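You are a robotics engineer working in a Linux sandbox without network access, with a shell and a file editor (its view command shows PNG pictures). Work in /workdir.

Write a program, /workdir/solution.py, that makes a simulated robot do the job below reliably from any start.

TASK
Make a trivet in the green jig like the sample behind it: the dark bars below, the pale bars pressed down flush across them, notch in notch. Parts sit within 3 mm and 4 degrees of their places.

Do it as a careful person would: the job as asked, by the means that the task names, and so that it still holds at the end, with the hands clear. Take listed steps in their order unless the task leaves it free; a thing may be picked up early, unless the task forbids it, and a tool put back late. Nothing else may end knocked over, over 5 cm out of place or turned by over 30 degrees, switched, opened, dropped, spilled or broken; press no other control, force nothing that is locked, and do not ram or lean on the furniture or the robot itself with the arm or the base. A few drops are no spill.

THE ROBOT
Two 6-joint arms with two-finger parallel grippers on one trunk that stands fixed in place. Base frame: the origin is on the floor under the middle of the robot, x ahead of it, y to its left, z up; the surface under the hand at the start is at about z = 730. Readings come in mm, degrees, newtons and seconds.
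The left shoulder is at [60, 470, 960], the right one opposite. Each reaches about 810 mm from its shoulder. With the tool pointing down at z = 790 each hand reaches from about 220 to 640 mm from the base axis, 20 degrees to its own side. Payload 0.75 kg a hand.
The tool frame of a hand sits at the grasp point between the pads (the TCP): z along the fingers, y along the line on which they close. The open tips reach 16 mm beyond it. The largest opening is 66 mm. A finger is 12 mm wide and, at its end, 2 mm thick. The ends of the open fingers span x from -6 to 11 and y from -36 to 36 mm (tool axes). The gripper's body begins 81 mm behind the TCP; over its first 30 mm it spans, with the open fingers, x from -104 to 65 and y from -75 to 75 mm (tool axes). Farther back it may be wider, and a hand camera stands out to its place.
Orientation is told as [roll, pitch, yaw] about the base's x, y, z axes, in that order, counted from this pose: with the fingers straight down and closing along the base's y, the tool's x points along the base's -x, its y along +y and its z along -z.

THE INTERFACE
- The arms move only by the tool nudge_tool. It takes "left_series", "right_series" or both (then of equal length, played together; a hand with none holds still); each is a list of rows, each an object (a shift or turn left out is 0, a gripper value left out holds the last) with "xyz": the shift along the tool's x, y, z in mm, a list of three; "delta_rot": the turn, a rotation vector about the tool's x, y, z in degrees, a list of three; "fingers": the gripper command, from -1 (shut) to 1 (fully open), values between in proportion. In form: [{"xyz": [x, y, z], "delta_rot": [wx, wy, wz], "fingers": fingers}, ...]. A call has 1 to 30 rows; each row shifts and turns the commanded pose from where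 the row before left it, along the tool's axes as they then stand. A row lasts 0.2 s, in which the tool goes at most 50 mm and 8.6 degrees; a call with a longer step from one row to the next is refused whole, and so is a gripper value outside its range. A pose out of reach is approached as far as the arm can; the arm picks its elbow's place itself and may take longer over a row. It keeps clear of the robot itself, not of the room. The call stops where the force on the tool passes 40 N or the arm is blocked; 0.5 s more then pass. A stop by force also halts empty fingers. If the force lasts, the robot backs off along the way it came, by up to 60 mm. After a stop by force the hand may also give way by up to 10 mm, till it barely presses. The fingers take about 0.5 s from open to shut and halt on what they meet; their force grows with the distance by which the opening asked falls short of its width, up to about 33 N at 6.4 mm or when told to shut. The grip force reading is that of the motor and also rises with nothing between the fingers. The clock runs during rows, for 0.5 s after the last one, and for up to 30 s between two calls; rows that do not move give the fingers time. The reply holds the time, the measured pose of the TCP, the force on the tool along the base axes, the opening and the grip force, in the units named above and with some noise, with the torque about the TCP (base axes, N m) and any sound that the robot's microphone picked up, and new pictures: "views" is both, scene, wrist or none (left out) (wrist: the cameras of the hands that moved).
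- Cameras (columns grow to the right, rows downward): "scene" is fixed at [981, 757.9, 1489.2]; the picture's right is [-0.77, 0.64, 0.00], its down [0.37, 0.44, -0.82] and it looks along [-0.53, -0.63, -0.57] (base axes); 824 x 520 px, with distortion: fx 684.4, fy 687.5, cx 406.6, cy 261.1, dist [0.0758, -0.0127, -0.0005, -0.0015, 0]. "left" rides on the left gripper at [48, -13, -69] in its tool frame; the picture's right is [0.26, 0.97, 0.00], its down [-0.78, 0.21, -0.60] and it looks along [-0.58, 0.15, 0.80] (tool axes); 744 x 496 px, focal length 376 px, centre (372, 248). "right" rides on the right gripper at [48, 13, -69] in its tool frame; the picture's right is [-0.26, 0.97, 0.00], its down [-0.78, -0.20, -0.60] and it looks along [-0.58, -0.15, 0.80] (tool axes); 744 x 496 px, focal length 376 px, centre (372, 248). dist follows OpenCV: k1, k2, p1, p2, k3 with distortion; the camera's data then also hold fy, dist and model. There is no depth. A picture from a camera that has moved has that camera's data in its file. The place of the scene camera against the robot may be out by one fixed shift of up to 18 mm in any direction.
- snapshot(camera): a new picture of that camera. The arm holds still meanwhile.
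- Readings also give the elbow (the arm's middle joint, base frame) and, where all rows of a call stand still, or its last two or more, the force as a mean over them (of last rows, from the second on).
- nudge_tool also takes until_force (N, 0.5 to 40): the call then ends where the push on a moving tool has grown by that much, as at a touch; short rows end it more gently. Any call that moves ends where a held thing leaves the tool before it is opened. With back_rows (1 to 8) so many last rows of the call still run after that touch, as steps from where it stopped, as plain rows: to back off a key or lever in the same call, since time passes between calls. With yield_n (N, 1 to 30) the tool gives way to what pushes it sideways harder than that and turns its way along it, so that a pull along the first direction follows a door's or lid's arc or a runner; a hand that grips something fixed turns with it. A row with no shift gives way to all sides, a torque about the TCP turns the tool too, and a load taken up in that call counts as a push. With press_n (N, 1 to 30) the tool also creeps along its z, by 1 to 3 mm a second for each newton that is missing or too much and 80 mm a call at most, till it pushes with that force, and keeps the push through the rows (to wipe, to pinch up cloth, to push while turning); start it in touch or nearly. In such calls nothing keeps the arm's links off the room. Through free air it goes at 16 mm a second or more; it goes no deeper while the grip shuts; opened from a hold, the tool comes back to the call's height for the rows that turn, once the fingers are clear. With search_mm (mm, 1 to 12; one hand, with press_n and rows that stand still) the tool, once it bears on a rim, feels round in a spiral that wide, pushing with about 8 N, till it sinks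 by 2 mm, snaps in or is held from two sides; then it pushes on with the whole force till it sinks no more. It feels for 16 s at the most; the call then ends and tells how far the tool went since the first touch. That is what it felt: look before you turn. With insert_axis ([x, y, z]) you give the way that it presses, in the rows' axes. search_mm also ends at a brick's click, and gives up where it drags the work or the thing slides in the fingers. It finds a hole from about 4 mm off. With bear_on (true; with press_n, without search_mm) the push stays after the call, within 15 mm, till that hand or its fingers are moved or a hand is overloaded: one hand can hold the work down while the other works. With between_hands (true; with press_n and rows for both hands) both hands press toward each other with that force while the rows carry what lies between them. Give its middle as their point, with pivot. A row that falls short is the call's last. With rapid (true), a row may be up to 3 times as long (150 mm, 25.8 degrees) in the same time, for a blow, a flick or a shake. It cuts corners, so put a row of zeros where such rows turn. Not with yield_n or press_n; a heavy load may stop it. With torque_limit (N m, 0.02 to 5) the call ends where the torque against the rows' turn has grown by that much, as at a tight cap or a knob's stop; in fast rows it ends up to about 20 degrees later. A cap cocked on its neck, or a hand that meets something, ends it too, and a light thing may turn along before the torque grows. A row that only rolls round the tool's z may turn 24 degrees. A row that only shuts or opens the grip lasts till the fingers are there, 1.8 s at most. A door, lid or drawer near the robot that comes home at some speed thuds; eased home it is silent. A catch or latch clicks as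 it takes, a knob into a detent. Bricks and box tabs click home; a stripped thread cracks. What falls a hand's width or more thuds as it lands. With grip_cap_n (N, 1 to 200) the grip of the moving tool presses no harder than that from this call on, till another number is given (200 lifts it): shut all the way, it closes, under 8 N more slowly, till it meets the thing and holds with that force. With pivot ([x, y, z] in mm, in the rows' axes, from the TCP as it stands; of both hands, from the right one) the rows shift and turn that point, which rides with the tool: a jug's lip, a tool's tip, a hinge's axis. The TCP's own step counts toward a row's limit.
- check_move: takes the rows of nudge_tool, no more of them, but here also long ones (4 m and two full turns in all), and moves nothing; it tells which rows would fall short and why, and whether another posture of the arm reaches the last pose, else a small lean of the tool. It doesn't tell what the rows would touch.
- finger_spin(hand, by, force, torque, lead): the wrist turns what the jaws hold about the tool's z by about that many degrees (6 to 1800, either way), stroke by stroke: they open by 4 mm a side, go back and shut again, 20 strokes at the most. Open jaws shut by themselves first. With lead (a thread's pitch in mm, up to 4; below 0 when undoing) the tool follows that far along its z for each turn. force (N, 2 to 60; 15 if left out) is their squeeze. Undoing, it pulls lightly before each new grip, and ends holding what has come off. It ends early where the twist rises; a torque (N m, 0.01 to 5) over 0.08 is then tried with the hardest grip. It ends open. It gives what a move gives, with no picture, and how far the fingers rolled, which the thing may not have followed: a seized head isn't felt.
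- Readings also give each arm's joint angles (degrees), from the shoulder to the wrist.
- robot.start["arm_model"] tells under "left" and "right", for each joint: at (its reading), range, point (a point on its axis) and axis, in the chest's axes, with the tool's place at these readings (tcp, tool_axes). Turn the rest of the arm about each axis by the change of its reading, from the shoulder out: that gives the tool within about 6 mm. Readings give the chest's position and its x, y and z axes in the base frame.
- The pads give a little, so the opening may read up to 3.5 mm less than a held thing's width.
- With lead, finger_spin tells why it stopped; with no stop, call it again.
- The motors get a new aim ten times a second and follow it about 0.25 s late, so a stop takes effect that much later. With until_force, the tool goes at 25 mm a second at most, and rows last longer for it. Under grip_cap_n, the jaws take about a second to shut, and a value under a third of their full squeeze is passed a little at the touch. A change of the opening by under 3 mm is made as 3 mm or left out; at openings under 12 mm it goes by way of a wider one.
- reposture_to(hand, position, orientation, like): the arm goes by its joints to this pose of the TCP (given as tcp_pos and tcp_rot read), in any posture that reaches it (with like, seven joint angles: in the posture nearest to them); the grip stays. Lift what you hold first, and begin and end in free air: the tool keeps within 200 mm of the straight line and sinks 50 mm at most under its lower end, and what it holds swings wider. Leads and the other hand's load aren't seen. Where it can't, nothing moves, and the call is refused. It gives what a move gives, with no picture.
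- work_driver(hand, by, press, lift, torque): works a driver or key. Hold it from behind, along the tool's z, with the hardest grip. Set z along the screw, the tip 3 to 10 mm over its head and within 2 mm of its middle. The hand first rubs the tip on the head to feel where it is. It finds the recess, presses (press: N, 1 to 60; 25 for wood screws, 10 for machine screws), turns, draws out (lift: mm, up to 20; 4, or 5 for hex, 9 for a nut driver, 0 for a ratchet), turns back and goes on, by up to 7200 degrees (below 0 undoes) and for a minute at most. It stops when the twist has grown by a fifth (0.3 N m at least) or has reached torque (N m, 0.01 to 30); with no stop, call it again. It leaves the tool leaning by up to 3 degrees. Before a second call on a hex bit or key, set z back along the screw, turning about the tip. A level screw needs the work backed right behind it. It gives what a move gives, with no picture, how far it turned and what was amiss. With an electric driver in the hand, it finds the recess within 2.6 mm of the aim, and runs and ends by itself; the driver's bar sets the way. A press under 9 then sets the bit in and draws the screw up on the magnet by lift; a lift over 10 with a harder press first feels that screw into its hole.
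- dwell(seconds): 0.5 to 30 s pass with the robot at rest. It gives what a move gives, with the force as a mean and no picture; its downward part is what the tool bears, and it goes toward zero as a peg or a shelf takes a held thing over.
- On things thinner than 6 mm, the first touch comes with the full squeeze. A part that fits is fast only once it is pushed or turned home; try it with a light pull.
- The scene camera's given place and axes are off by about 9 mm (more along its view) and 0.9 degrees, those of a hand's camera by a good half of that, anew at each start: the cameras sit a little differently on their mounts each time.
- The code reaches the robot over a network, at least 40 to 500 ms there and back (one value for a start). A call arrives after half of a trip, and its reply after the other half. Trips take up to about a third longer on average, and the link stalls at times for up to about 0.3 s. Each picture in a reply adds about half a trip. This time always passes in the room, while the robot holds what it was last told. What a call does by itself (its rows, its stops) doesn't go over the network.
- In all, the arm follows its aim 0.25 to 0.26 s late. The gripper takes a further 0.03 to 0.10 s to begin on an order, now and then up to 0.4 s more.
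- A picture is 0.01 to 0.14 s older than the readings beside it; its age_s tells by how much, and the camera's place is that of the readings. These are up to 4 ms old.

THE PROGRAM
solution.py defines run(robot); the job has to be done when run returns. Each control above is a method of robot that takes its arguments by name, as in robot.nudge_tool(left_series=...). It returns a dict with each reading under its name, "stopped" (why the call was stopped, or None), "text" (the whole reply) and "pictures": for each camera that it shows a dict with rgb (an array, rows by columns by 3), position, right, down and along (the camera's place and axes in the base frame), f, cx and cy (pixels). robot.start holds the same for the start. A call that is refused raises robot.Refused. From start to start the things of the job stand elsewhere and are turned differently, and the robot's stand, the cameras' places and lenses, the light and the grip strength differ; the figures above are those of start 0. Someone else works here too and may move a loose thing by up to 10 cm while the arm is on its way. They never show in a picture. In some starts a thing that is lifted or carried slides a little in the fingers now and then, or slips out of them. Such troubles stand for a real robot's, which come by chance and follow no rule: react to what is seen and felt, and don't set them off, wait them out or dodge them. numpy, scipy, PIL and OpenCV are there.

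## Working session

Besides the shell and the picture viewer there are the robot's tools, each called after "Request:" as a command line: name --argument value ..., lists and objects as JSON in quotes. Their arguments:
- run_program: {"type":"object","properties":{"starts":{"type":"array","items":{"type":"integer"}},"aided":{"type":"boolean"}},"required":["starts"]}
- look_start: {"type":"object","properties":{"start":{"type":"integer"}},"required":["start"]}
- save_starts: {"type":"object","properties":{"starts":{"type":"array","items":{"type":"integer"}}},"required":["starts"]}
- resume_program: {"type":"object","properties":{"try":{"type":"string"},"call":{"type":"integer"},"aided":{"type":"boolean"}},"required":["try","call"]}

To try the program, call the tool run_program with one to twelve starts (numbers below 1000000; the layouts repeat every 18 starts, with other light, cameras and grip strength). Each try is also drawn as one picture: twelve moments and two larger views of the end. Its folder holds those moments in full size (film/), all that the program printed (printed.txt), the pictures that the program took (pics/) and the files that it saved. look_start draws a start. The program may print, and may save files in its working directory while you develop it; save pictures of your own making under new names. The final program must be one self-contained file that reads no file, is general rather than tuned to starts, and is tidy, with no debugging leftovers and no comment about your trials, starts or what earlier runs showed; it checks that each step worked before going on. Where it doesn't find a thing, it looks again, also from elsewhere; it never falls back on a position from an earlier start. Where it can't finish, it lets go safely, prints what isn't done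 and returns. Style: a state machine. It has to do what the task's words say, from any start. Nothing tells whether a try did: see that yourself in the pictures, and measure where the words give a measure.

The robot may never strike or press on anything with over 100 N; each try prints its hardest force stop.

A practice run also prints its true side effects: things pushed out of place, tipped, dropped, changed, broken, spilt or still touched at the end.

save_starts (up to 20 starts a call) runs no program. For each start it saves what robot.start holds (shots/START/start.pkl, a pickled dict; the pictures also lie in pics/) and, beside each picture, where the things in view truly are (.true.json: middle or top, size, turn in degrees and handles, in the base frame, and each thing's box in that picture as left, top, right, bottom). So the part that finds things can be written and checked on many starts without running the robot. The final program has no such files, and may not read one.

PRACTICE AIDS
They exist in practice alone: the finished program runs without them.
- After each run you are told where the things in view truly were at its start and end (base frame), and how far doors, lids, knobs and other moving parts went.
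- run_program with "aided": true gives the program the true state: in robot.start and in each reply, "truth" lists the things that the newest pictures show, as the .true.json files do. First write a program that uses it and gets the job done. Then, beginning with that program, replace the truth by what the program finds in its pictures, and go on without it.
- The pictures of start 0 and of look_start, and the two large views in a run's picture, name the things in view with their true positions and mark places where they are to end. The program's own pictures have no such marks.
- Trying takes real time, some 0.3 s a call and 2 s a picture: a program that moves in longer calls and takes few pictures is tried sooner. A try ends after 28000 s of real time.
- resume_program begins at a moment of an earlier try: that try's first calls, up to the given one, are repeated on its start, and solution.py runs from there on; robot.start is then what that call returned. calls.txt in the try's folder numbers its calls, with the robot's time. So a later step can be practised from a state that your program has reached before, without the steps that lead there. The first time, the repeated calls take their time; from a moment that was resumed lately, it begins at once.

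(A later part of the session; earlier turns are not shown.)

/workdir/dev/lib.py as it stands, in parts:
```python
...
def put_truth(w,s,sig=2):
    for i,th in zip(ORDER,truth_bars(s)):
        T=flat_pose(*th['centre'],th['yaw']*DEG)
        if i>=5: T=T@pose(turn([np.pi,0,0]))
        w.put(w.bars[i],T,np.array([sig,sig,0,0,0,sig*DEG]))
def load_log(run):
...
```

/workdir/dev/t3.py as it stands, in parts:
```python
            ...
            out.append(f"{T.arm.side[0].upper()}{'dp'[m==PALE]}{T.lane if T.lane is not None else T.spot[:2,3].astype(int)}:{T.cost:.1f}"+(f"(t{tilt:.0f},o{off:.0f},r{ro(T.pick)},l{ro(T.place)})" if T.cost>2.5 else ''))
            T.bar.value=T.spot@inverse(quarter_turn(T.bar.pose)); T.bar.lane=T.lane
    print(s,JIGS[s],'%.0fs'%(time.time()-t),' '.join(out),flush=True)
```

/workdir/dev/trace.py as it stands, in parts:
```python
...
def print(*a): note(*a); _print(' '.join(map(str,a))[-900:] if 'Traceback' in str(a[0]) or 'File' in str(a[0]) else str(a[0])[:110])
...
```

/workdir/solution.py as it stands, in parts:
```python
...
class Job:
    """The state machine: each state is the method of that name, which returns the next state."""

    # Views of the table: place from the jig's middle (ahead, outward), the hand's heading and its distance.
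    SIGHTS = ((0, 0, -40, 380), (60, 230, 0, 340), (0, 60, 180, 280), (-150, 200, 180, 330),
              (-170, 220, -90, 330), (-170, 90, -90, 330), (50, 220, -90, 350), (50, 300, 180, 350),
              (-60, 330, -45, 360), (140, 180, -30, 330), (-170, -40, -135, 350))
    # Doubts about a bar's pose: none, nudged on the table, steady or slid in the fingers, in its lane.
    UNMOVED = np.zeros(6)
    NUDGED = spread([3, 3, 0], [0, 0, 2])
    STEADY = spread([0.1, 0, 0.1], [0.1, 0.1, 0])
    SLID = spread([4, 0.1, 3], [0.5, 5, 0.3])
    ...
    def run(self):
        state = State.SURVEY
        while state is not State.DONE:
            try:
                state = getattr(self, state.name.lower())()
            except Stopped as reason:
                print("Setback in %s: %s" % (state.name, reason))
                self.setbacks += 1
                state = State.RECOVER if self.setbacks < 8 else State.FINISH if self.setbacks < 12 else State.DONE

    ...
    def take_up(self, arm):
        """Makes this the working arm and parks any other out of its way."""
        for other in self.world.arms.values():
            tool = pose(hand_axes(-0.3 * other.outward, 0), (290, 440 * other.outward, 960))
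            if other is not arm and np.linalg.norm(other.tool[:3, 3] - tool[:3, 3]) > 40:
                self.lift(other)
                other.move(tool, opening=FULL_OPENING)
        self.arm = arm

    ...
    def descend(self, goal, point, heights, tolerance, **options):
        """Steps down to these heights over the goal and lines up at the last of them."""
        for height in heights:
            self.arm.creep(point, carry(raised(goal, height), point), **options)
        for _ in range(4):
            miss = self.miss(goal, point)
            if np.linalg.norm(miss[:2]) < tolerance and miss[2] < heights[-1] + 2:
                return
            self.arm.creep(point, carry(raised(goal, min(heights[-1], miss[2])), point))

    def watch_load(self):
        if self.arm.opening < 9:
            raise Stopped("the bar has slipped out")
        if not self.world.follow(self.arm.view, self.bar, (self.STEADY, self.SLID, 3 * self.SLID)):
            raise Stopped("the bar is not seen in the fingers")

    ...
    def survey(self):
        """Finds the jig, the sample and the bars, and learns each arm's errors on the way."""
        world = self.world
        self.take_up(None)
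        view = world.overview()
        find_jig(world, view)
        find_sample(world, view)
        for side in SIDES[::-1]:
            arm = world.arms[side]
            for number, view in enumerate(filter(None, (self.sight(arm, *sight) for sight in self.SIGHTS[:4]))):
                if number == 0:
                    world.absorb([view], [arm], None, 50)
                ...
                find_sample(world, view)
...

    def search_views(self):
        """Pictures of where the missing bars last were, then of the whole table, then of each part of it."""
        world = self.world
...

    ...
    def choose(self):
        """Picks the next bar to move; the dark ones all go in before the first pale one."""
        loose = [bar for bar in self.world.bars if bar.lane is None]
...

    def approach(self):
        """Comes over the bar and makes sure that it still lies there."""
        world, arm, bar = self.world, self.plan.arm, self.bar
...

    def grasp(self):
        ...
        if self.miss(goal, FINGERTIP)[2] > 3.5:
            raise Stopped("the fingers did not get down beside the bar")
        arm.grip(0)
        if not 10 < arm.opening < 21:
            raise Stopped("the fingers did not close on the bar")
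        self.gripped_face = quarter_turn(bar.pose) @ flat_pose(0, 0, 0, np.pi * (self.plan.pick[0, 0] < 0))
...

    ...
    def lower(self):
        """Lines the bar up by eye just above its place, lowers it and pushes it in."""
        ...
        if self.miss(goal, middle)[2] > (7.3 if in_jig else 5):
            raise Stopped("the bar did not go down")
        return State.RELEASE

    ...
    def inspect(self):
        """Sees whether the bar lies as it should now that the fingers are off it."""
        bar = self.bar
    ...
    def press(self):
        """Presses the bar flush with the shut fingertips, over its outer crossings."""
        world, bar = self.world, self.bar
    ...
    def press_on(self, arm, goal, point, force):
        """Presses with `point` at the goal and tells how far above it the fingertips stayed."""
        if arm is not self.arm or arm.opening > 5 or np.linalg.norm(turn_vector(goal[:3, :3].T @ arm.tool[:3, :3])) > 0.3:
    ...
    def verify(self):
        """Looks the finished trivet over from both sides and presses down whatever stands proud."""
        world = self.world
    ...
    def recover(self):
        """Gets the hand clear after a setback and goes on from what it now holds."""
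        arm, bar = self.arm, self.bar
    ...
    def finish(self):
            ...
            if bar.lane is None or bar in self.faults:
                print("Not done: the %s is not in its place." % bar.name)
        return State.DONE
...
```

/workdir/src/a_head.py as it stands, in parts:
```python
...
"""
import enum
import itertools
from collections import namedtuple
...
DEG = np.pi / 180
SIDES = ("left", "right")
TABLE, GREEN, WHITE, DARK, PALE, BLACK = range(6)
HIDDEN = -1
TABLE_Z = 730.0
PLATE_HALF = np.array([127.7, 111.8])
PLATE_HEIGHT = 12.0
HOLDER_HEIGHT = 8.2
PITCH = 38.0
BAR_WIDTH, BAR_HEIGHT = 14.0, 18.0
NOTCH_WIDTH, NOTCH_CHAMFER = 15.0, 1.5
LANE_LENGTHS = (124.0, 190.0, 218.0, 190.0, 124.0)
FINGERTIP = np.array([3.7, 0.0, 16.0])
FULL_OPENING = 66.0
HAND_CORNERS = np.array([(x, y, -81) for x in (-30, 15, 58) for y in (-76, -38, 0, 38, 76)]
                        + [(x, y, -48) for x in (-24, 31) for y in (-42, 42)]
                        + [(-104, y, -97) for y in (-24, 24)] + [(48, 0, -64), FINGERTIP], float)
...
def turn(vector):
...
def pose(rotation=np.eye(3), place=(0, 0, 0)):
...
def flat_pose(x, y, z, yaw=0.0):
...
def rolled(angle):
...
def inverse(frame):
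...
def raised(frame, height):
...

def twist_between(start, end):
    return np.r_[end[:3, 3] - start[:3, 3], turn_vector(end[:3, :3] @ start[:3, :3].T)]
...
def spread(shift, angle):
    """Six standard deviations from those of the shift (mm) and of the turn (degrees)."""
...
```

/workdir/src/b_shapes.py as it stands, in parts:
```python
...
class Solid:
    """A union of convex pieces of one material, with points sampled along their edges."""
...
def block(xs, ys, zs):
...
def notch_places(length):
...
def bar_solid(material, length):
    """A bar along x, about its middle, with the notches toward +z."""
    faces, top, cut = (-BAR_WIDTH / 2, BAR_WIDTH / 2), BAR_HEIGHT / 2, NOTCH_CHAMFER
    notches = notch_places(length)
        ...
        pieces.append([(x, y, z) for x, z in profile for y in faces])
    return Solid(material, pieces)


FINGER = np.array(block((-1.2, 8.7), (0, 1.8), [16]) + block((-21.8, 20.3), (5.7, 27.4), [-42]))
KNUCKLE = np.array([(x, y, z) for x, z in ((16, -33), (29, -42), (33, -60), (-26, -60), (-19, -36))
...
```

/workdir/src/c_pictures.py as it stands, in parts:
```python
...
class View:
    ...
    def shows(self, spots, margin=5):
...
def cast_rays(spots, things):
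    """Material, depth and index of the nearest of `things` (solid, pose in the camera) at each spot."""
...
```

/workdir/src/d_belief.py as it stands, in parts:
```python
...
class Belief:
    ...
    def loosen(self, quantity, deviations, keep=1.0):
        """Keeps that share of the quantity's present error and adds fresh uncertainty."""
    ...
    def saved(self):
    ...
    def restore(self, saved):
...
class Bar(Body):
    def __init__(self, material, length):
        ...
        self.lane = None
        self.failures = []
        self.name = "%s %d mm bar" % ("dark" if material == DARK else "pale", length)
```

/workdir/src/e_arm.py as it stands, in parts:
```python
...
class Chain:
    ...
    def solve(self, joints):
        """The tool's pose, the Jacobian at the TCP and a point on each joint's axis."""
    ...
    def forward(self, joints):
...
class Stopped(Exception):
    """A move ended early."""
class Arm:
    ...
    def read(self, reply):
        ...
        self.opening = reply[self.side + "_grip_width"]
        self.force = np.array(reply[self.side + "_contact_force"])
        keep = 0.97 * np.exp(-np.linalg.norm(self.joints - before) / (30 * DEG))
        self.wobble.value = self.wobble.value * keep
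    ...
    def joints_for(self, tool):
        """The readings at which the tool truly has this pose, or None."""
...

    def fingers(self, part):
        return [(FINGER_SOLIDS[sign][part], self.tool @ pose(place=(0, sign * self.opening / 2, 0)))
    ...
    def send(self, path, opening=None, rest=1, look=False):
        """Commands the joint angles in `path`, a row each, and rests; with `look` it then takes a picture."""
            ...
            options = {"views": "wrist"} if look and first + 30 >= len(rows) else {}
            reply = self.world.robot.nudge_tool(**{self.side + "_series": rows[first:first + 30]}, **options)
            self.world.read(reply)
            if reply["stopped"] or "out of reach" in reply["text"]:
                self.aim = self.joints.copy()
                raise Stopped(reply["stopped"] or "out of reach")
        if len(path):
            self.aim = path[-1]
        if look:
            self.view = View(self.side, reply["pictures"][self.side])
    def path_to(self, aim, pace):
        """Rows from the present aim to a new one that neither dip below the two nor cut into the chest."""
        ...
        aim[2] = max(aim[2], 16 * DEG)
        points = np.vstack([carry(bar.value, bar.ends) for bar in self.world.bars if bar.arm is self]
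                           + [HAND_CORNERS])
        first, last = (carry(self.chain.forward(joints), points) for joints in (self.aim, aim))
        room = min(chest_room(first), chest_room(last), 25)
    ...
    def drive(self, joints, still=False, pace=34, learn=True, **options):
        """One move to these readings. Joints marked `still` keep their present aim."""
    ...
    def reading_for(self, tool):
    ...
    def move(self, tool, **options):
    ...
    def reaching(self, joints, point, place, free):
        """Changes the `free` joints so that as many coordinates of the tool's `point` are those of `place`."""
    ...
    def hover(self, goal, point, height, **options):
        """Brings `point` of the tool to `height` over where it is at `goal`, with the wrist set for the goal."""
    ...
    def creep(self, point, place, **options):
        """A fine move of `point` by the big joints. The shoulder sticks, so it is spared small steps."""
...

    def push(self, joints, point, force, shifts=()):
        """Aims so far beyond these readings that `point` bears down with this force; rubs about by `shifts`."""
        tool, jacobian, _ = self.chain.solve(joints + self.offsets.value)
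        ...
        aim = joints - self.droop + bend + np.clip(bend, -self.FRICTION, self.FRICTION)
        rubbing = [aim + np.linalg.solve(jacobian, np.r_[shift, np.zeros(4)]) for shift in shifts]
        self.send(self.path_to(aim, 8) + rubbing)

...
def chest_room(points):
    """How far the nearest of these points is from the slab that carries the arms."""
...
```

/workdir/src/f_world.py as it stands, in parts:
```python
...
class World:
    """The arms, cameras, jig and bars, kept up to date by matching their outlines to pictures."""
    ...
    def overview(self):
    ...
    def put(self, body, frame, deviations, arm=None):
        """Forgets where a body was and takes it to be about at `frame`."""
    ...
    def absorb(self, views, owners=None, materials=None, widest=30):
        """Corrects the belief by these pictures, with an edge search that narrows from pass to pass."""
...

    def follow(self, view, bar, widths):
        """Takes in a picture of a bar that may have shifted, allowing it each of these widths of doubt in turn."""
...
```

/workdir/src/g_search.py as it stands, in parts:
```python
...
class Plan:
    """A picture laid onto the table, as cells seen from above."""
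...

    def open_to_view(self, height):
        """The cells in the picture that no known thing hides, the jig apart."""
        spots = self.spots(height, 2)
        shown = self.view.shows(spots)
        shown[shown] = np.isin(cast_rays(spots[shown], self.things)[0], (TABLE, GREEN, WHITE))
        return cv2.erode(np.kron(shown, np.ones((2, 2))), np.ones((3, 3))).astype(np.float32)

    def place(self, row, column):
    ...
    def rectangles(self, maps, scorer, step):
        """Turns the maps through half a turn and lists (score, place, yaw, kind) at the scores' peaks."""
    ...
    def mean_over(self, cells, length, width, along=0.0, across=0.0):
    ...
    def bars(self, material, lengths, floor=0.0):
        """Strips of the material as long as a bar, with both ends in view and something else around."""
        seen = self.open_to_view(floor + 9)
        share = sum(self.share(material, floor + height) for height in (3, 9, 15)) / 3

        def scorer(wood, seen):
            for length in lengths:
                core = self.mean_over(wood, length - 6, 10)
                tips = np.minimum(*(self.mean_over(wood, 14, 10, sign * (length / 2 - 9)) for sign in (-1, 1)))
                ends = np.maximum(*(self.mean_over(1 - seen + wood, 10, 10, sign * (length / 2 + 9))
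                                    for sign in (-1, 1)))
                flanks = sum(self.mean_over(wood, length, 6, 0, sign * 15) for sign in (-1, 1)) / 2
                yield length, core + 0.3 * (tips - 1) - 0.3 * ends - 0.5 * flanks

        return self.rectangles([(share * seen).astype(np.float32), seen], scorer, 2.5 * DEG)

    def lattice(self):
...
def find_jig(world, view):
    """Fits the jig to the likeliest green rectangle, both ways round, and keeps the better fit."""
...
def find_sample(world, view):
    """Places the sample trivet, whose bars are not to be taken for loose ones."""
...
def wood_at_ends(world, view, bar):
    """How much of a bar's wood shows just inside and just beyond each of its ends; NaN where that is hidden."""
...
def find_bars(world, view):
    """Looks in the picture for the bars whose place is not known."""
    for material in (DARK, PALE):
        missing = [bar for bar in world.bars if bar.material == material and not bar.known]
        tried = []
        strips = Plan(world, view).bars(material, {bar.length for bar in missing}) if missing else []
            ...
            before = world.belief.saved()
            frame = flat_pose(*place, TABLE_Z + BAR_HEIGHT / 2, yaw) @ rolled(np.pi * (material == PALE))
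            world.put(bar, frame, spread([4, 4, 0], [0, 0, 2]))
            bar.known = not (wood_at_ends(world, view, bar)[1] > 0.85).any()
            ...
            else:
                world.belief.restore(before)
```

```bash
cd /workdir; cp -r src /tmp/src_v8; python3 - <<'E'
def sub(path, *pairs):
    s=open(path).read()
    for a,b in pairs:
        assert s.count(a)==1,(path,a,s.count(a))
        s=s.replace(a,b)
    open(path,'w').write(s)

sub('src/a_head.py',
('import enum\n','import contextlib\nimport enum\n'),
('''def twist_between(''','''def backed(tool, distance):
    return tool @ pose(place=(0, 0, -distance))


def yaw_of(frame):
    return np.arctan2(frame[1, 0], frame[0, 0])


def twist_between('''))

sub('src/b_shapes.py',
('''"""A bar along x, about its middle, with the notches toward +z."""
    faces, top, cut = (-BAR_WIDTH / 2, BAR_WIDTH / 2), BAR_HEIGHT / 2, NOTCH_CHAMFER''',
'''"""A bar along x, about its middle, as it lies in the trivet: dark with notches up, pale with notches down."""
    faces, top, cut = (-BAR_WIDTH / 2, BAR_WIDTH / 2), BAR_HEIGHT / 2, NOTCH_CHAMFER'''),
('''    return Solid(material, pieces)


FINGER =''','''    return Solid(material, [np.array(piece) * [1, 1, 1 if material == DARK else -1] for piece in pieces])


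def quarter_turn(frame):
    """The roll about a bar's length that brings its uppermost face to +z."""
    return rolled(np.round(np.arctan2(-frame[2, 1], frame[2, 2]) / (np.pi / 2)) * np.pi / 2)


def face_frame(frame):
    return frame @ quarter_turn(frame)


def is_upright(frame):
    return quarter_turn(frame)[2, 2] > 0.5


def section(frame):
    """The width and the height of a bar that lies like this."""
    return (BAR_WIDTH, BAR_HEIGHT) if abs(quarter_turn(frame)[2, 2]) > 0.5 else (BAR_HEIGHT, BAR_WIDTH)


FINGER ='''))

sub('src/d_belief.py',
('''        self.failures = []
''','''        self.failed_grips = []
        self.last_place = None
        self.searches = 0
'''),
('''        self.name = "%s %d mm bar" % ("dark" if material == DARK else "pale", length)
''','''        self.name = "%s %d mm bar" % ("dark" if material == DARK else "pale", length)

    def lose(self):
        """Marks the bar as one to be looked for, first where it last was."""
        self.last_place = np.r_[self.pose[:2, 3], TABLE_Z]
        self.arm, self.lane, self.known, self.searches = None, None, False, 0
'''))

sub('src/e_arm.py',
('''            reply = self.world.robot.nudge_tool(**{self.side + "_series": rows[first:first + 30]}, **options)
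''','''            options[self.side + "_series"] = rows[first:first + 30]
            try:
                reply = self.world.robot.nudge_tool(**options)
            except self.world.robot.Refused as refusal:
                raise Stopped(refusal)
'''),
('''                self.aim = self.joints.copy()
                raise Stopped(reply["stopped"] or "out of reach")
        if len(path):
            self.aim = path[-1]
''','''                self.aim = self.joints.copy()
                raise Stopped(reply["stopped"] or "out of reach")
            self.aim = [self.aim, *path[:first + 30]][-1]
'''),
('''        points = np.vstack([carry(bar.value, bar.ends) for bar in self.world.bars if bar.arm is self]
                           + [HAND_CORNERS])
        first, last = (carry(self.chain.forward(joints), points) for joints in (self.aim, aim))''',
'''        points = self.extremes()
        first, last = (carry(self.chain.forward(joints), points) for joints in (self.aim, aim))'''),
('''    def fingers(self, part):''','''    def extremes(self):
        """The corners of the hand and the ends of what it holds, in the tool frame."""
        return np.vstack([HAND_CORNERS] + [carry(bar.value, bar.ends) for bar in self.world.bars if bar.arm is self])

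    def fingers(self, part):'''),
('''    def push(self, joints, point, force, shifts=()):
        """Aims so far beyond these readings that `point` bears down with this force; rubs about by `shifts`."""''',
'''    def push(self, joints, point, force):
        """Aims so far beyond these readings that `point` bears down with this force."""'''),
('''        rubbing = [aim + np.linalg.solve(jacobian, np.r_[shift, np.zeros(4)]) for shift in shifts]
        self.send(self.path_to(aim, 8) + rubbing)''','''        self.send(self.path_to(aim, 8))'''),
('''        self.force = np.array(reply[self.side + "_contact_force"])
''',''))

s=open('src/f_world.py').read()
s=s[:s.index('    def follow(')]+'''    def refit(self, view, bar, guesses, needed, margin=0.0):
        """Fits the bar from each (pose, added doubt) and keeps the best fit if it agrees as well as needed."""
        before, best, fitted = self.belief.saved(), 0.0, None
        for frame, deviations in guesses:
            bar.value = frame
            self.belief.loosen(bar, deviations)
            self.absorb([view], None if margin else [bar])
            agreement = self.agreement(view, bar)
            if agreement > best + margin:
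                best, fitted = agreement, self.belief.saved()
            self.belief.restore(before)
            if best > 0.93 - margin:
                break
        if best <= needed:
            return 0.0
        self.belief.restore(fitted)
        return best

    def follow(self, view, bar, widths):
        """Takes in a picture of a bar that may have shifted, allowing it each of these widths of doubt in turn."""
        return self.refit(view, bar, [(bar.value, deviations) for deviations in widths], 0.4, 0.08)


'''
open('src/f_world.py','w').write(s)

sub('src/g_search.py',
('''    def open_to_view(self, height):
        """The cells in the picture that no known thing hides, the jig apart."""
        spots = self.spots(height, 2)
        shown = self.view.shows(spots)
        shown[shown] = np.isin(cast_rays(spots[shown], self.things)[0], (TABLE, GREEN, WHITE))
        return cv2.erode(np.kron(shown, np.ones((2, 2))), np.ones((3, 3))).astype(np.float32)
''','''    def expected(self, height):
        """The material that each cell would show if there were only the known things."""
        spots = self.spots(height, 2)
        shown = self.view.shows(spots)
        materials = np.full(shown.shape, HIDDEN)
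        materials[shown] = cast_rays(spots[shown], self.things)[0]
        return np.kron(materials, np.ones((2, 2), int))
'''),
('''        """Strips of the material as long as a bar, with both ends in view and something else around."""
        seen = self.open_to_view(floor + 9)
        share = sum(self.share(material, floor + height) for height in (3, 9, 15)) / 3

        def scorer(wood, seen):
            for length in lengths:
                core = self.mean_over(wood, length - 6, 10)
                tips = np.minimum(*(self.mean_over(wood, 14, 10, sign * (length / 2 - 9)) for sign in (-1, 1)))
                ends = np.maximum(*(self.mean_over(1 - seen + wood, 10, 10, sign * (length / 2 + 9))
                                    for sign in (-1, 1)))
                flanks = sum(self.mean_over(wood, length, 6, 0, sign * 15) for sign in (-1, 1)) / 2
                yield length, core + 0.3 * (tips - 1) - 0.3 * ends - 0.5 * flanks

        return self.rectangles([(share * seen).astype(np.float32), seen], scorer, 2.5 * DEG)
''','''        """Strips of the material as long as a bar, with both ends in view; above the table they may cross others."""
        expected = self.expected(floor + 9)
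        ground = np.isin(expected, (TABLE, GREEN, WHITE, DARK, PALE) if floor else (TABLE, GREEN, WHITE))
        seen, unexplained = (cv2.erode(cells.astype(np.float32), np.ones((3, 3)))
                             for cells in (ground, ground & (expected != material)))
        share = sum(self.share(material, floor + height) for height in (3, 9, 15)).astype(np.float32) / 3

        def scorer(fresh, wood, seen):
            for length in lengths:
                core = self.mean_over(wood, length - 6, 10)
                core -= 2 * np.maximum(0.4 - self.mean_over(fresh, length - 6, 10), 0)
                tips = np.minimum(*(self.mean_over(wood, 14, 10, sign * (length / 2 - 9)) for sign in (-1, 1)))
                ends = np.maximum(*(self.mean_over(1 - seen + fresh, 10, 10, sign * (length / 2 + 9))
                                    for sign in (-1, 1)))
                flanks = sum(self.mean_over(fresh, length, 6, 0, sign * 15) for sign in (-1, 1)) / 2
                yield length, core + 0.3 * (tips - 1) - 0.3 * ends - 0.5 * flanks

        return self.rectangles([share * unexplained, share * seen, seen], scorer, 2.5 * DEG)
'''),
('''    """Looks in the picture for the bars whose place is not known."""
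    for material in (DARK, PALE):
        missing = [bar for bar in world.bars if bar.material == material and not bar.known]
''','''    """Looks in the picture for the bars not seen yet, which lie on the table the right way up."""
    for material in (DARK, PALE):
        missing = [bar for bar in world.bars if bar.material == material and not bar.known and bar.last_place is None]
'''),
('''            frame = flat_pose(*place, TABLE_Z + BAR_HEIGHT / 2, yaw) @ rolled(np.pi * (material == PALE))
            world.put(bar, frame, spread([4, 4, 0], [0, 0, 2]))''','''            world.put(bar, flat_pose(*place, TABLE_Z + BAR_HEIGHT / 2, yaw), spread([4, 4, 0], [0, 0, 2]))'''),
('''            else:
                world.belief.restore(before)

''','''            else:
                world.belief.restore(before)


def ends_fit(world, view, bar):
    """Whether the picture allows that the bar ends where it is believed to."""
    inside, beyond = wood_at_ends(world, view, bar)
    return not ((inside < 0.25).any() or (beyond > 0.7).any())


def stray_strips(world, view):
    """(bar, pose) for the likeliest place of each missing bar, be it on the table, the jig or other bars."""
    plan, found = Plan(world, view), []
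    for bar in (bar for bar in world.bars if not bar.known):
        options = [(0.5, None)]
        for floor in (0, PLATE_HEIGHT, PLATE_HEIGHT + BAR_HEIGHT):
            for score, place, yaw, _ in plan.bars(bar.material, [bar.length], floor)[:20]:
                frame = flat_pose(*place, TABLE_Z + floor + BAR_HEIGHT / 2, yaw)
                line = carry(frame, np.linspace(*bar.ends, 30)) - [0, 0, BAR_HEIGHT / 2]
                if floor == 0 or distances(line, boxes(world)).min() < 8:
                    options.append((score, frame))
        found.append((bar, max(options, key=lambda option: option[0])[1]))
    return [(bar, frame) for bar, frame in found if frame is not None]

'''))
E
cat > src/h_plans.py <<'E'

# ---------------------------------------------------------------- choosing poses

Stance = namedtuple("Stance", "cost turn")
Transfer = namedtuple("Transfer", "cost arm bar grip pick place lane spot")
Meeting = namedtuple("Meeting", "cost tool face grip")
Gaze = namedtuple("Gaze", "row tilt")

STEEP, OBLIQUE = Gaze(-0.15, 20 * DEG), Gaze(-0.42, -20 * DEG)
LIFT = 60.0
GRASP_ROOM = 13.0
TILTS = np.array([0, 14, -14, 24, -24, 32, -32, 39]) * DEG
PICK_ROLLS = [(roll * DEG, (roll / 10) ** 2) for roll in (0, 8, -8, 15, -15, 21, -21, 27, -27)]
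PLACE_ROLLS = [(roll * DEG, abs(roll) / 2 + 3 * (roll != 0)) for roll in (0, 4, -4, 8, -8, 12, -12, 16, -16)]
LEVEL = [(0.0, 0.0)]
RELAY_COST = 4.0
FINGER_POINTS = np.array([corner + share * (upper - corner) for corner, upper in zip(FINGER[:4], FINGER[4:])
                          for share in (0, 0.08, 0.16, 0.3, 0.5)])
HAND_BOXES = [(pose(place=middle), np.array(half)) for middle, half in (
    ((14, 0, -111), (44, 76, 30)), ((-67, 0, -125), (37, 24, 28)), ((3, 0, -57), (30, 52, 24)),
    ((48, 0, -69), (22, 35, 21)), ((0, 0, -9), (15, 32, 25)))]
HAND_POINTS = np.vstack([carry(frame, half * block(*[np.linspace(-1, 1, 5)] * 3)) for frame, half in HAND_BOXES])


def hand_axes(yaw, tilt):
    """Fingers down and closing across `yaw`, then swung toward the camera's side by `tilt`."""
    return turn([0, 0, yaw]) @ turn([0, tilt, 0]) @ np.diag([-1.0, 1.0, -1.0])


def vantage(arm, target, heading, distance, gaze):
    """Readings at which the hand's camera has a clear view of `target`, facing near `heading`; or None."""
    ray = arm.camera.value[:3, :3] @ [0, gaze.row, 1]
    options = []
    for yaw, less in itertools.product(np.arange(0, 360, 20) * DEG, (0, 15 * DEG, 30 * DEG)):
        axes = hand_axes(yaw, gaze.tilt - less * np.sign(gaze.tilt))
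        eye = target - distance * axes @ ray / np.linalg.norm(ray)
        tool = pose(axes, eye - axes @ arm.camera.value[:3, 3])
        joints = arm.joints_for(tool)
        if arm.chain.slack(joints) > 6 * DEG and chest_room(carry(tool, HAND_CORNERS)) > 40:
            options.append((1 - np.cos(yaw - heading) + abs(less - 5 * DEG), joints))
    return min(options, key=lambda option: option[0], default=(0, None))[1]


def seat(world, material, lane):
    """The pose of a bar in its place in the jig."""
    shift = (lane - 2) * PITCH
    if material == DARK:
        return world.jig.pose @ flat_pose(0, shift, BAR_HEIGHT / 2)
    return world.jig.pose @ flat_pose(shift, 0, BAR_HEIGHT / 2, np.pi / 2)


def free_lanes(world, bar):
    return [lane for lane, length in enumerate(LANE_LENGTHS) if length == bar.length
            and not any(other.material == bar.material and other.lane == lane for other in world.bars)]


def misfit(world, bar, lane):
    """How far the worse end of a bar lies beside its place in the jig, and how far above it."""
    ends = carry(inverse(seat(world, bar.material, lane)) @ bar.pose, bar.ends)
    ends = ends[np.argsort(ends[:, 0])] - bar.ends
    return np.abs(ends[:, :2]).max(), ends[:, 2].max()


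def grips(bar, face):
    """(cost, tool in the face's frame) for each way to hold the bar between two notches, cheapest first."""
    outer = min(1.5 * PITCH, bar.length / 2 - 8)
    options = []
    for tilt, (offset, cost) in itertools.product(TILTS, ((-PITCH / 2, 0), (PITCH / 2, 0.3), (-outer, 1.5),
                                                          (outer, 1.8))):
        clear_of_holders = abs(offset) < bar.length / 2 - 20
        depth = 11.0 if bar.material == DARK and is_upright(face) and clear_of_holders else 8.0
        axes = hand_axes(0, tilt)
        corners = FINGER @ axes.T
        corners[:, 2] -= corners[:, 2].min() + depth
        tips, roots = corners[:4], corners[4:]
        at_top = tips + (roots - tips) * np.clip(tips[:, 2:] / (tips[:, 2:] - roots[:, 2:]), 0, 1)
        extent = np.r_[tips[:, 0], at_top[:, 0]]
        place = corners[0] - axes @ FINGER[0] + [offset - (extent.min() + extent.max()) / 2, 0, section(face)[1] / 2]
        options.append((cost + (tilt / ((22 if tilt > 0 else 17) * DEG)) ** 2, pose(axes, place)))
    return sorted(options, key=lambda option: option[0])


def swung(held, angle):
    """A pose in the tool frame after it has pivoted between the pads."""
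    pad = pose(place=FINGERTIP - [0, 0, 5])
    return pad @ pose(turn([0, angle, 0])) @ inverse(pad) @ held


def pitch_in_hand(face):
    """The angle by which a face frame, given in the tool frame, is off square to the fingers."""
    return np.arctan2(-face[0, 2], -face[2, 2])


def boxes(world, skip=None):
    """(pose, half sizes) of the things on the table."""
    listed = [(raised(world.jig.pose, -PLATE_HEIGHT / 2), np.r_[PLATE_HALF, PLATE_HEIGHT / 2])]
    listed += [(world.jig.pose @ flat_pose(sign * (length / 2 - 1), (lane - 2) * PITCH, 0),
                np.array([6.6, 11.5, HOLDER_HEIGHT])) for lane, length in enumerate(LANE_LENGTHS) for sign in (-1, 1)]
    listed += [(bar.pose, np.array([bar.length, BAR_WIDTH, BAR_HEIGHT]) / 2)
               for bar in world.bars if bar.known and bar.arm is None and bar is not skip]
    if world.sample.known:
        listed += [(world.sample.pose @ flat_pose(0, 0, 0, yaw), np.array([125, 85, BAR_HEIGHT]))
                   for yaw in (0, np.pi / 2)]
    return listed


def distances(points, things):
    """Distance from each point to the nearest box."""
    frames, halves = (np.array(part) for part in zip(*things))
    local = (points.reshape(-1, 3) - frames[:, None, :3, 3]) @ frames[:, :3, :3]
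    return np.linalg.norm(np.maximum(np.abs(local) - halves[:, None], 0), axis=-1).min(0).reshape(points.shape[:-1])


def finger_room(tool, opening, things):
    points = np.vstack([(FINGER_POINTS + [0, opening / 2, 0]) * [1, sign, 1] for sign in (-1, 1)])
    return distances(carry(tool, points), things).min()


def strain(arm, tool, things):
    """A price for how near the arm comes to its limits at this pose and above it; infinite beyond them."""
    joints = arm.joints_for(tool)
    slack = arm.chain.slack(joints)
    if slack < DEG:
        return np.inf
    slack = min(slack, arm.chain.slack(arm.joints_for(raised(tool, LIFT))))
    hand = carry(tool, HAND_CORNERS)
    room = min(chest_room(hand), chest_room(carry(arm.chain.forward(joints), HAND_CORNERS)))
    if slack < DEG or room < 6 or hand[:-1, 2].min() < TABLE_Z + 14 or distances(hand[:-1], things).min() < 8:
        return np.inf
    return max(5 - slack / DEG, 0) * 0.7 + max(14 - room, 0) * 0.3 + 0.05 * abs(joints[5])


def stance(arm, frame, grip, rolls, things, opening=None, limit=np.inf):
    """The cheapest turn of a face frame at which the arm can take this grip on it, or None."""
    best = None
    for (roll, cost), flip in itertools.product(rolls, (0, np.pi)):
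        if cost >= limit:
            break
        turned = flat_pose(0, 0, 0, flip) @ rolled(roll)
        cost += strain(arm, frame @ turned @ grip, things)
        if opening and cost < limit:
            cost += 3 * max(4 - finger_room(frame @ turned @ grip, opening, things), 0)
        if cost < limit:
            best, limit = Stance(cost, turned), cost
    return best


def transfer(world, arm, bar, source, lane=None, spot=None, limit=np.inf):
    """The cheapest way for one arm to take a bar from `source` to a lane, to a spot or just up; or None."""
    things, best = boxes(world, bar), None
    target, rolls = (spot, LEVEL) if lane is None else (seat(world, bar.material, lane), PLACE_ROLLS)
    opening = section(source)[0] + GRASP_ROOM
    for cost, grip in grips(bar, source):
        cost += 2 * sum(side == arm.side and np.allclose(grip, failed) for side, failed in bar.failed_grips)
        place = Stance(0, None) if target is None else stance(arm, target, grip, rolls, things, limit=limit - cost)
        pick = place and stance(arm, face_frame(source), grip, PICK_ROLLS, things, opening, limit - cost - place.cost)
        if pick:
            limit = cost + place.cost + pick.cost
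            best = Transfer(limit, arm, bar, grip, pick.turn, place.turn, lane, spot)
    return best


def free_spots(world, bar, arms, height=BAR_HEIGHT):
    """Face frames on bare table for this bar, those that these arms reach best first."""
    corners = carry(world.jig.pose, block(*np.outer(PLATE_HALF, [-1, 1]), [0]))[:, :2]
    hull = ConvexHull(np.vstack([corners, *world.table_points])).equations
    places = np.stack(np.meshgrid(np.arange(240, 620, 12), np.arange(-336, 337, 12)), -1).reshape(-1, 1, 2)
    shoulders = np.array([arm.chain.shoulder[:2] for arm in arms])
    stretch = np.linalg.norm(places - shoulders, axis=2).max(1)
    things, spots = boxes(world, bar), []
    for yaw in np.arange(0, np.pi, 15 * DEG):
        line = places + np.outer(np.linspace(-0.5, 0.5, 21) * bar.length, [np.cos(yaw), np.sin(yaw)])
        inside = -(line @ hull[:, :2].T + hull[:, 2]).max((1, 2))
        room = distances(np.concatenate([line, np.full((*line.shape[:2], 1), TABLE_Z + 9)], -1), things).min(1)
        cost = np.maximum(stretch, 540) + 4 * np.maximum(42 - room, 0) + 2 * np.maximum(290 - places[:, 0, 0], 0)
        spots += [(cost[i] + 2 * max(10 - inside[i], 0), places[i, 0], yaw)
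                  for i in np.flatnonzero((inside > -10) & (room > 27))]
    chosen = []
    for _, place, yaw in sorted(spots, key=lambda spot: spot[0]):
        if all(np.linalg.norm(place - other) > 30 or abs(np.sin(yaw - angle)) > 0.4 for other, angle in chosen):
            chosen.append((place, yaw))
            yield flat_pose(*place, TABLE_Z + height / 2, yaw)


def relay(world, bar, lane, limit):
    """The cheapest way to lay a bar where the other arm can take it on to its lane, or None."""
    best = None
    for spot in itertools.islice(free_spots(world, bar, world.arms.values()), 14):
        for giver, taker in itertools.permutations(world.arms.values()):
            first = transfer(world, giver, bar, bar.pose, spot=spot, limit=limit - RELAY_COST)
            second = first and transfer(world, taker, bar, spot, lane, limit=limit - RELAY_COST - first.cost)
            if second:
                limit = RELAY_COST + first.cost + second.cost
                best = first._replace(cost=limit)
    return best


def next_transfer(world, material):
    """The cheapest move that brings a loose bar of this material to, or toward, a free lane; or None.

    Bars that lie the wrong way up or on top of something go first."""
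    def cost_of(plan):
        return plan.cost if plan else np.inf

    loose = [bar for bar in world.bars if bar.known and bar.lane is None]
    fallen = [bar for bar in loose if not is_upright(bar.pose) or bar.pose[2, 3] > TABLE_Z + BAR_HEIGHT / 2 + 2]
    best = None
    for bars in (fallen, loose):
        pairs = [(bar, lane) for bar in bars if bar.material == material and is_upright(bar.pose)
                 for lane in free_lanes(world, bar)]
        for (bar, lane), arm in itertools.product(pairs, world.arms.values()):
            best = transfer(world, arm, bar, bar.pose, lane, limit=cost_of(best)) or best
        for bar, lane in pairs:
            if cost_of(best) > RELAY_COST + 1:
                best = relay(world, bar, lane, cost_of(best)) or best
        for bar, arm in itertools.product(() if best else fallen, world.arms.values()):
            best = transfer(world, arm, bar, bar.pose, limit=cost_of(best)) or best
        if best:
            return best
    return None


def resting_place(world, bar, face, planned):
    """(pose of the bar, pose of the tool) for laying a held bar on the table, at the planned spot if possible.

    Where the bar hangs too steeply for the hand to level it, the table is left to do the rest."""
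    arm, things, held = bar.arm, boxes(world), bar.value @ face
    spots = [] if planned is None else [planned]
    spots += itertools.islice(free_spots(world, bar, [arm], section(face)[1]), 60)
    pitch, best, limit = pitch_in_hand(held), None, np.inf
    for share, (rank, spot) in itertools.product((0, 0.3, 0.6, 1), enumerate(spots)):
        cost = 0.04 * rank + share * abs(pitch) / (5 * DEG) + 8 * (spot is not planned)
        grip = inverse(swung(held, -share * pitch))
        place = stance(arm, spot, grip, LEVEL, things, section(face)[0] + GRASP_ROOM, limit - cost)
        if place:
            best, limit = (spot @ place.turn @ inverse(face), spot @ place.turn @ grip), cost + place.cost
    if best is None:
        raise Stopped("there is no room to lay the bar down")
    return best


def meeting(world, bar, face, taker):
    """The cheapest way to pass a held bar to the other hand a quarter turn nearer to upright, or None."""
    giver, things, best = bar.arm, boxes(world), None
    for quarter, flip in itertools.product((np.pi / 2, -np.pi / 2), (0, np.pi)):
        new_face = face @ rolled(quarter) @ flat_pose(0, 0, 0, flip)
        for price, grip in grips(bar, new_face) if new_face[2, 2] > face[2, 2] + 0.5 else ():
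            apart = bar.value @ new_face @ grip
            room = min(distances(carry(frame, HAND_POINTS), HAND_BOXES).min() for frame in (apart, inverse(apart)))
            price += 0.3 * max(35 - room, 0)
            for x, yaw in itertools.product((380, 440), np.arange(0, 360, 30) * DEG):
                tool = flat_pose(x, 0, TABLE_Z + 160, yaw) @ rolled(-quarter / 2) @ inverse(bar.value @ face)
                leaning = min(-arm.outward * frame[1, 2] for arm, frame in ((giver, tool), (taker, tool @ apart)))
                cost = price + 1 - leaning
                if room > 12 and leaning > 0.4 and (best is None or cost < best.cost):
                    cost += strain(giver, tool, things) + strain(taker, tool @ apart, things)
                    cost += strain(taker, backed(tool @ apart, 80), things)
                    if cost < (best.cost if best else np.inf):
                        best = Meeting(cost, tool, new_face, grip)
    return best


def pressing_pose(world, place, first):
    """(arm, tool, point of its shut fingertips) for pressing on a place with the least lean, or None."""
    things, options = boxes(world), []
    tips = np.vstack([FINGER[:4], FINGER[:4] * [1, -1, 1]])
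    for arm, lean in itertools.product(world.arms.values(), np.array([0, 10, 18, 25, 31, 37, 43]) * DEG):
        outward = np.arctan2(*(place - arm.chain.shoulder)[1::-1])
        for yaw, price in ((yaw_of(-arm.tool), 0.0), (outward, 0.5)):
            axes = hand_axes(outward, -lean) @ turn([0, 0, outward - yaw])
            heights = tips @ axes[2]
            point = tips[heights < heights.min() + 0.5].mean(0)
            tool = pose(axes, place - axes @ point)
            cost = price + (lean / (20 * DEG)) ** 2 + 2.5 * (arm is not first) + strain(arm, tool, things)
            options.append((cost, (arm, tool, point)))
    cost, best = min(options, key=lambda option: option[0])
    return best if np.isfinite(cost) else None

E
cat > src/i_job.py <<'E'

# ---------------------------------------------------------------- the job

State = enum.Enum("State", "SURVEY SEARCH CHOOSE APPROACH GRASP CARRY HAND_OVER LAY_DOWN INSERT RELEASE INSPECT "
                           "PRESS VERIFY RECOVER FINISH DONE")


class Job:
    """The state machine: each state is the method of that name, which returns the next state."""

    # Views of the table: place from the jig's middle (ahead, outward), the hand's heading and its distance.
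    SIGHTS = ((0, 0, -40, 380), (60, 230, 0, 340), (0, 60, 180, 280), (-150, 200, 180, 330),
              (-170, 220, -90, 330), (-170, 90, -90, 330), (50, 220, -90, 350), (50, 300, 180, 350),
              (-60, 330, -45, 360), (140, 180, -30, 330), (-170, -40, -135, 350))
    # Doubts about a bar's pose: none, nudged on the table, steady or slid in the fingers, in its lane, fallen.
    UNMOVED = np.zeros(6)
    NUDGED = spread([3, 3, 0], [0, 0, 2])
    STEADY = spread([0.1, 0, 0.1], [0.1, 0.1, 0])
    SLID = spread([4, 0.1, 3], [0.5, 5, 0.3])
    SEATED = spread([0.5, 0.5, 3], [1, 1, 0.5])
    FALLEN = spread([7, 7, 7], [7, 7, 4])
    # How many choices of a bar and setbacks there may be in all before the job is given up.
    PATIENCE = 70

    def __init__(self, robot):
        self.world = World(robot)
        self.plan = self.arm = self.bar = self.gripped_face = None
        self.effort = self.attempts = self.reviews = 0
        self.faults = []

    def run(self):
        state = State.SURVEY
        while state is not State.DONE:
            try:
                state = getattr(self, state.name.lower())()
            except Stopped as reason:
                print("Setback in %s: %s" % (state.name, reason))
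                self.effort += 1
                state = State.RECOVER if self.effort < self.PATIENCE + 10 else State.DONE
        for bar in self.world.bars:
            if bar.lane is None or bar in self.faults:
                print("Not done: the %s is not in its place." % bar.name)

    # Moving and looking.

    def other(self, arm):
        return next(other for other in self.world.arms.values() if other is not arm)

    def take_up(self, arm):
        """Makes this the working arm and parks any other out of its way."""
        for other in self.world.arms.values():
            tool = pose(hand_axes(-0.3 * other.outward, 0), (290, 440 * other.outward, 960))
            if other is not arm and np.linalg.norm(other.tool[:3, 3] - tool[:3, 3]) > 40:
                self.lift(other)
                other.move(tool, opening=FULL_OPENING)
        self.arm = arm

    @staticmethod
    def lift(arm, height=LIFT, **options):
        """Raises the hand straight up until it and its load are this far above the finished trivet."""
        rise = TABLE_Z + PLATE_HEIGHT + BAR_HEIGHT + height - carry(arm.tool, arm.extremes())[:, 2].min()
        if rise > 8 or options:
            tool = raised(arm.tool, max(rise, 0))
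            joints = arm.joints_for(tool)
            if joints is None:
                joints = arm.reaching(arm.joints, FINGERTIP, carry(tool, FINGERTIP), [0, 1, 2])
            arm.drive(joints, pace=20, learn=False, **options)

    def look_at(self, arm, place, heading, distance, gaze=STEEP):
        """A picture of a place, with the hand facing about along `heading`; None if out of reach."""
        joints = vantage(arm, place, heading, distance, gaze)
        if joints is None:
            return None
        self.take_up(arm)
        self.lift(arm)
        arm.drive(joints, opening=FULL_OPENING, look=True)
        return arm.view

    def sight(self, arm, ahead, outward, heading, distance):
        place = carry(self.world.jig.pose, [ahead, outward * arm.outward, 0])
        return self.look_at(arm, place, heading * arm.outward * DEG, distance)

    def arm_near(self, place):
        return self.world.arms[SIDES[int(place[1] < 0)]]

    def miss(self, goal, point):
        return carry(self.arm.tool, point) - carry(goal, point)

    def descend(self, goal, point, heights, tolerance, **options):
        """Steps down to these heights over the goal and lines up at the last of them."""
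        for height in heights:
            self.arm.creep(point, carry(raised(goal, height), point), **options)
        for _ in range(4):
            miss = self.miss(goal, point)
            if np.linalg.norm(miss[:2]) < tolerance and miss[2] < heights[-1] + 2:
                return
            self.arm.creep(point, carry(raised(goal, min(heights[-1], miss[2])), point))

    # Finding things.

    def missing(self):
        return [bar for bar in self.world.bars if not bar.known]

    def jig_views(self):
        self.take_up(None)
        yield self.world.overview()
        for arm, ahead, outward in itertools.product(self.world.arms.values(), (480, 380), (0, 150)):
            yield self.look_at(arm, np.array([ahead, outward * arm.outward, TABLE_Z]), -0.7 * arm.outward, 420)

    def survey(self):
        """Finds the jig, the sample and the bars, and learns each arm's errors on the way."""
        world = self.world
        for view in filter(None, self.jig_views()):
            if find_jig(world, view):
                find_sample(world, view)
                break
        else:
            print("The jig was not found.")
            return State.FINISH
        for side in SIDES[::-1]:
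            arm = world.arms[side]
            for number, view in enumerate(filter(None, (self.sight(arm, *sight) for sight in self.SIGHTS[:4]))):
                if number == 0:
                    world.absorb([view], [arm], None, 50)
                    world.absorb([view], [world.jig], [GREEN], 100)
                world.absorb([view], None, None, 40)
                find_sample(world, view)
                find_bars(world, view)
                world.absorb([view])
        return State.CHOOSE

    def search_views(self):
        """Pictures of where the missing bars last were, then of the whole table, then of each part of it."""
        for bar, heading in itertools.product(self.missing(), (-90, 0, 180, -135, -45)):
            if bar.last_place is not None and not bar.known:
                arm = self.arm_near(bar.last_place)
                yield self.look_at(arm, bar.last_place, heading * arm.outward * DEG, 340)
        self.take_up(None)
        yield self.world.overview()
        for side in SIDES[::1 if self.missing()[0].material == DARK else -1]:
            for sight in self.SIGHTS[4:] + self.SIGHTS[:4]:
                yield self.sight(self.world.arms[side], *sight)

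    def search(self):
        """Looks for the missing bars, which may have been moved or may have fallen."""
        world, tried = self.world, []
        for view in filter(None, self.search_views()):
            world.absorb([view])
            find_bars(world, view)
            for bar, frame in stray_strips(world, view):
                if sum(other is bar and np.linalg.norm(place - frame[:2, 3]) < 25 for other, place in tried) < 2:
                    tried.append((bar, frame[:2, 3]))
                    bar.known = self.examine(bar, frame)
                    if bar.known and self.settle(bar):
                        self.bar = bar
                        return State.PRESS
            if not self.missing():
                break
        for bar in self.missing():
            bar.searches += 1
        return State.CHOOSE

    def examine(self, bar, frame):
        """Looks at a strip of wood from several sides, till two views agree that it is the bar and which way up."""
        world, arm = self.world, self.arm_near(frame[:3, 3])
        world.put(bar, frame, self.FALLEN)
        confirmed, failed = False, 0
        for heading in yaw_of(frame) + np.array([90, -90, 135, -45, 45, -135]) * DEG:
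            view = (self.look_at(arm, bar.pose[:3, 3], heading, 250, OBLIQUE)
                    or self.look_at(self.other(arm), bar.pose[:3, 3], heading, 250, OBLIQUE))
            if view is None:
                return False
            world.absorb([view], [self.arm, world.jig] + [other for other in world.bars if other is not bar])
            before = bar.value
            guesses = [(before @ rolled(quarters * np.pi / 2), self.FALLEN / 4) for quarters in range(4)]
            if world.refit(view, bar, guesses, 0.55) and ends_fit(world, view, bar):
                if confirmed and before[:3, 2] @ bar.value[:3, 2] > 0.9:
                    return True
                confirmed = True
            else:
                world.put(bar, before, self.FALLEN)
                confirmed, failed = False, failed + 1
                if failed > 2:
                    break
        return False

    def settle(self, bar):
        """Takes a bar that was found near the table to lie flat on it; tells whether it has fallen into a lane."""
        world, face = self.world, face_frame(bar.pose)
        level = TABLE_Z + section(bar.pose)[1] / 2
        if np.abs(carry(face, bar.ends)[:, 2] - level).max() < 4 and face[2, 2] > np.cos(15 * DEG):
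            flat = flat_pose(*face[:2, 3], level, yaw_of(face))
            world.put(bar, flat @ inverse(quarter_turn(bar.pose)), self.NUDGED)
            world.absorb([self.arm.view])
        if is_upright(bar.pose) and (bar.material == DARK or self.next_material() == PALE):
            for lane in free_lanes(world, bar):
                beside, above = misfit(world, bar, lane)
                if beside < 2.5 and above < self.rim(bar) - 2:
                    bar.lane = lane
        return bar.lane is not None

    # Taking a bar.

    def next_material(self):
        return next((bar.material for bar in self.world.bars if bar.lane is None), None)

    def choose(self):
        """Picks the next bar to move; the dark ones all go in before the first pale one."""
        self.effort += 1
        if self.next_material() is None:
            return State.VERIFY
        if self.effort > self.PATIENCE:
            return State.FINISH
        searches = min((bar.searches for bar in self.missing()), default=np.inf)
        self.plan = next_transfer(self.world, self.next_material()) if searches else None
        if self.plan is None:
            return State.SEARCH if searches < 3 else State.FINISH
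        self.bar, self.attempts = self.plan.bar, 0
        return State.APPROACH

    def pick_goal(self):
        return face_frame(self.bar.pose) @ self.plan.pick @ self.plan.grip

    def approach(self):
        """Comes over the bar and makes sure that it still lies there."""
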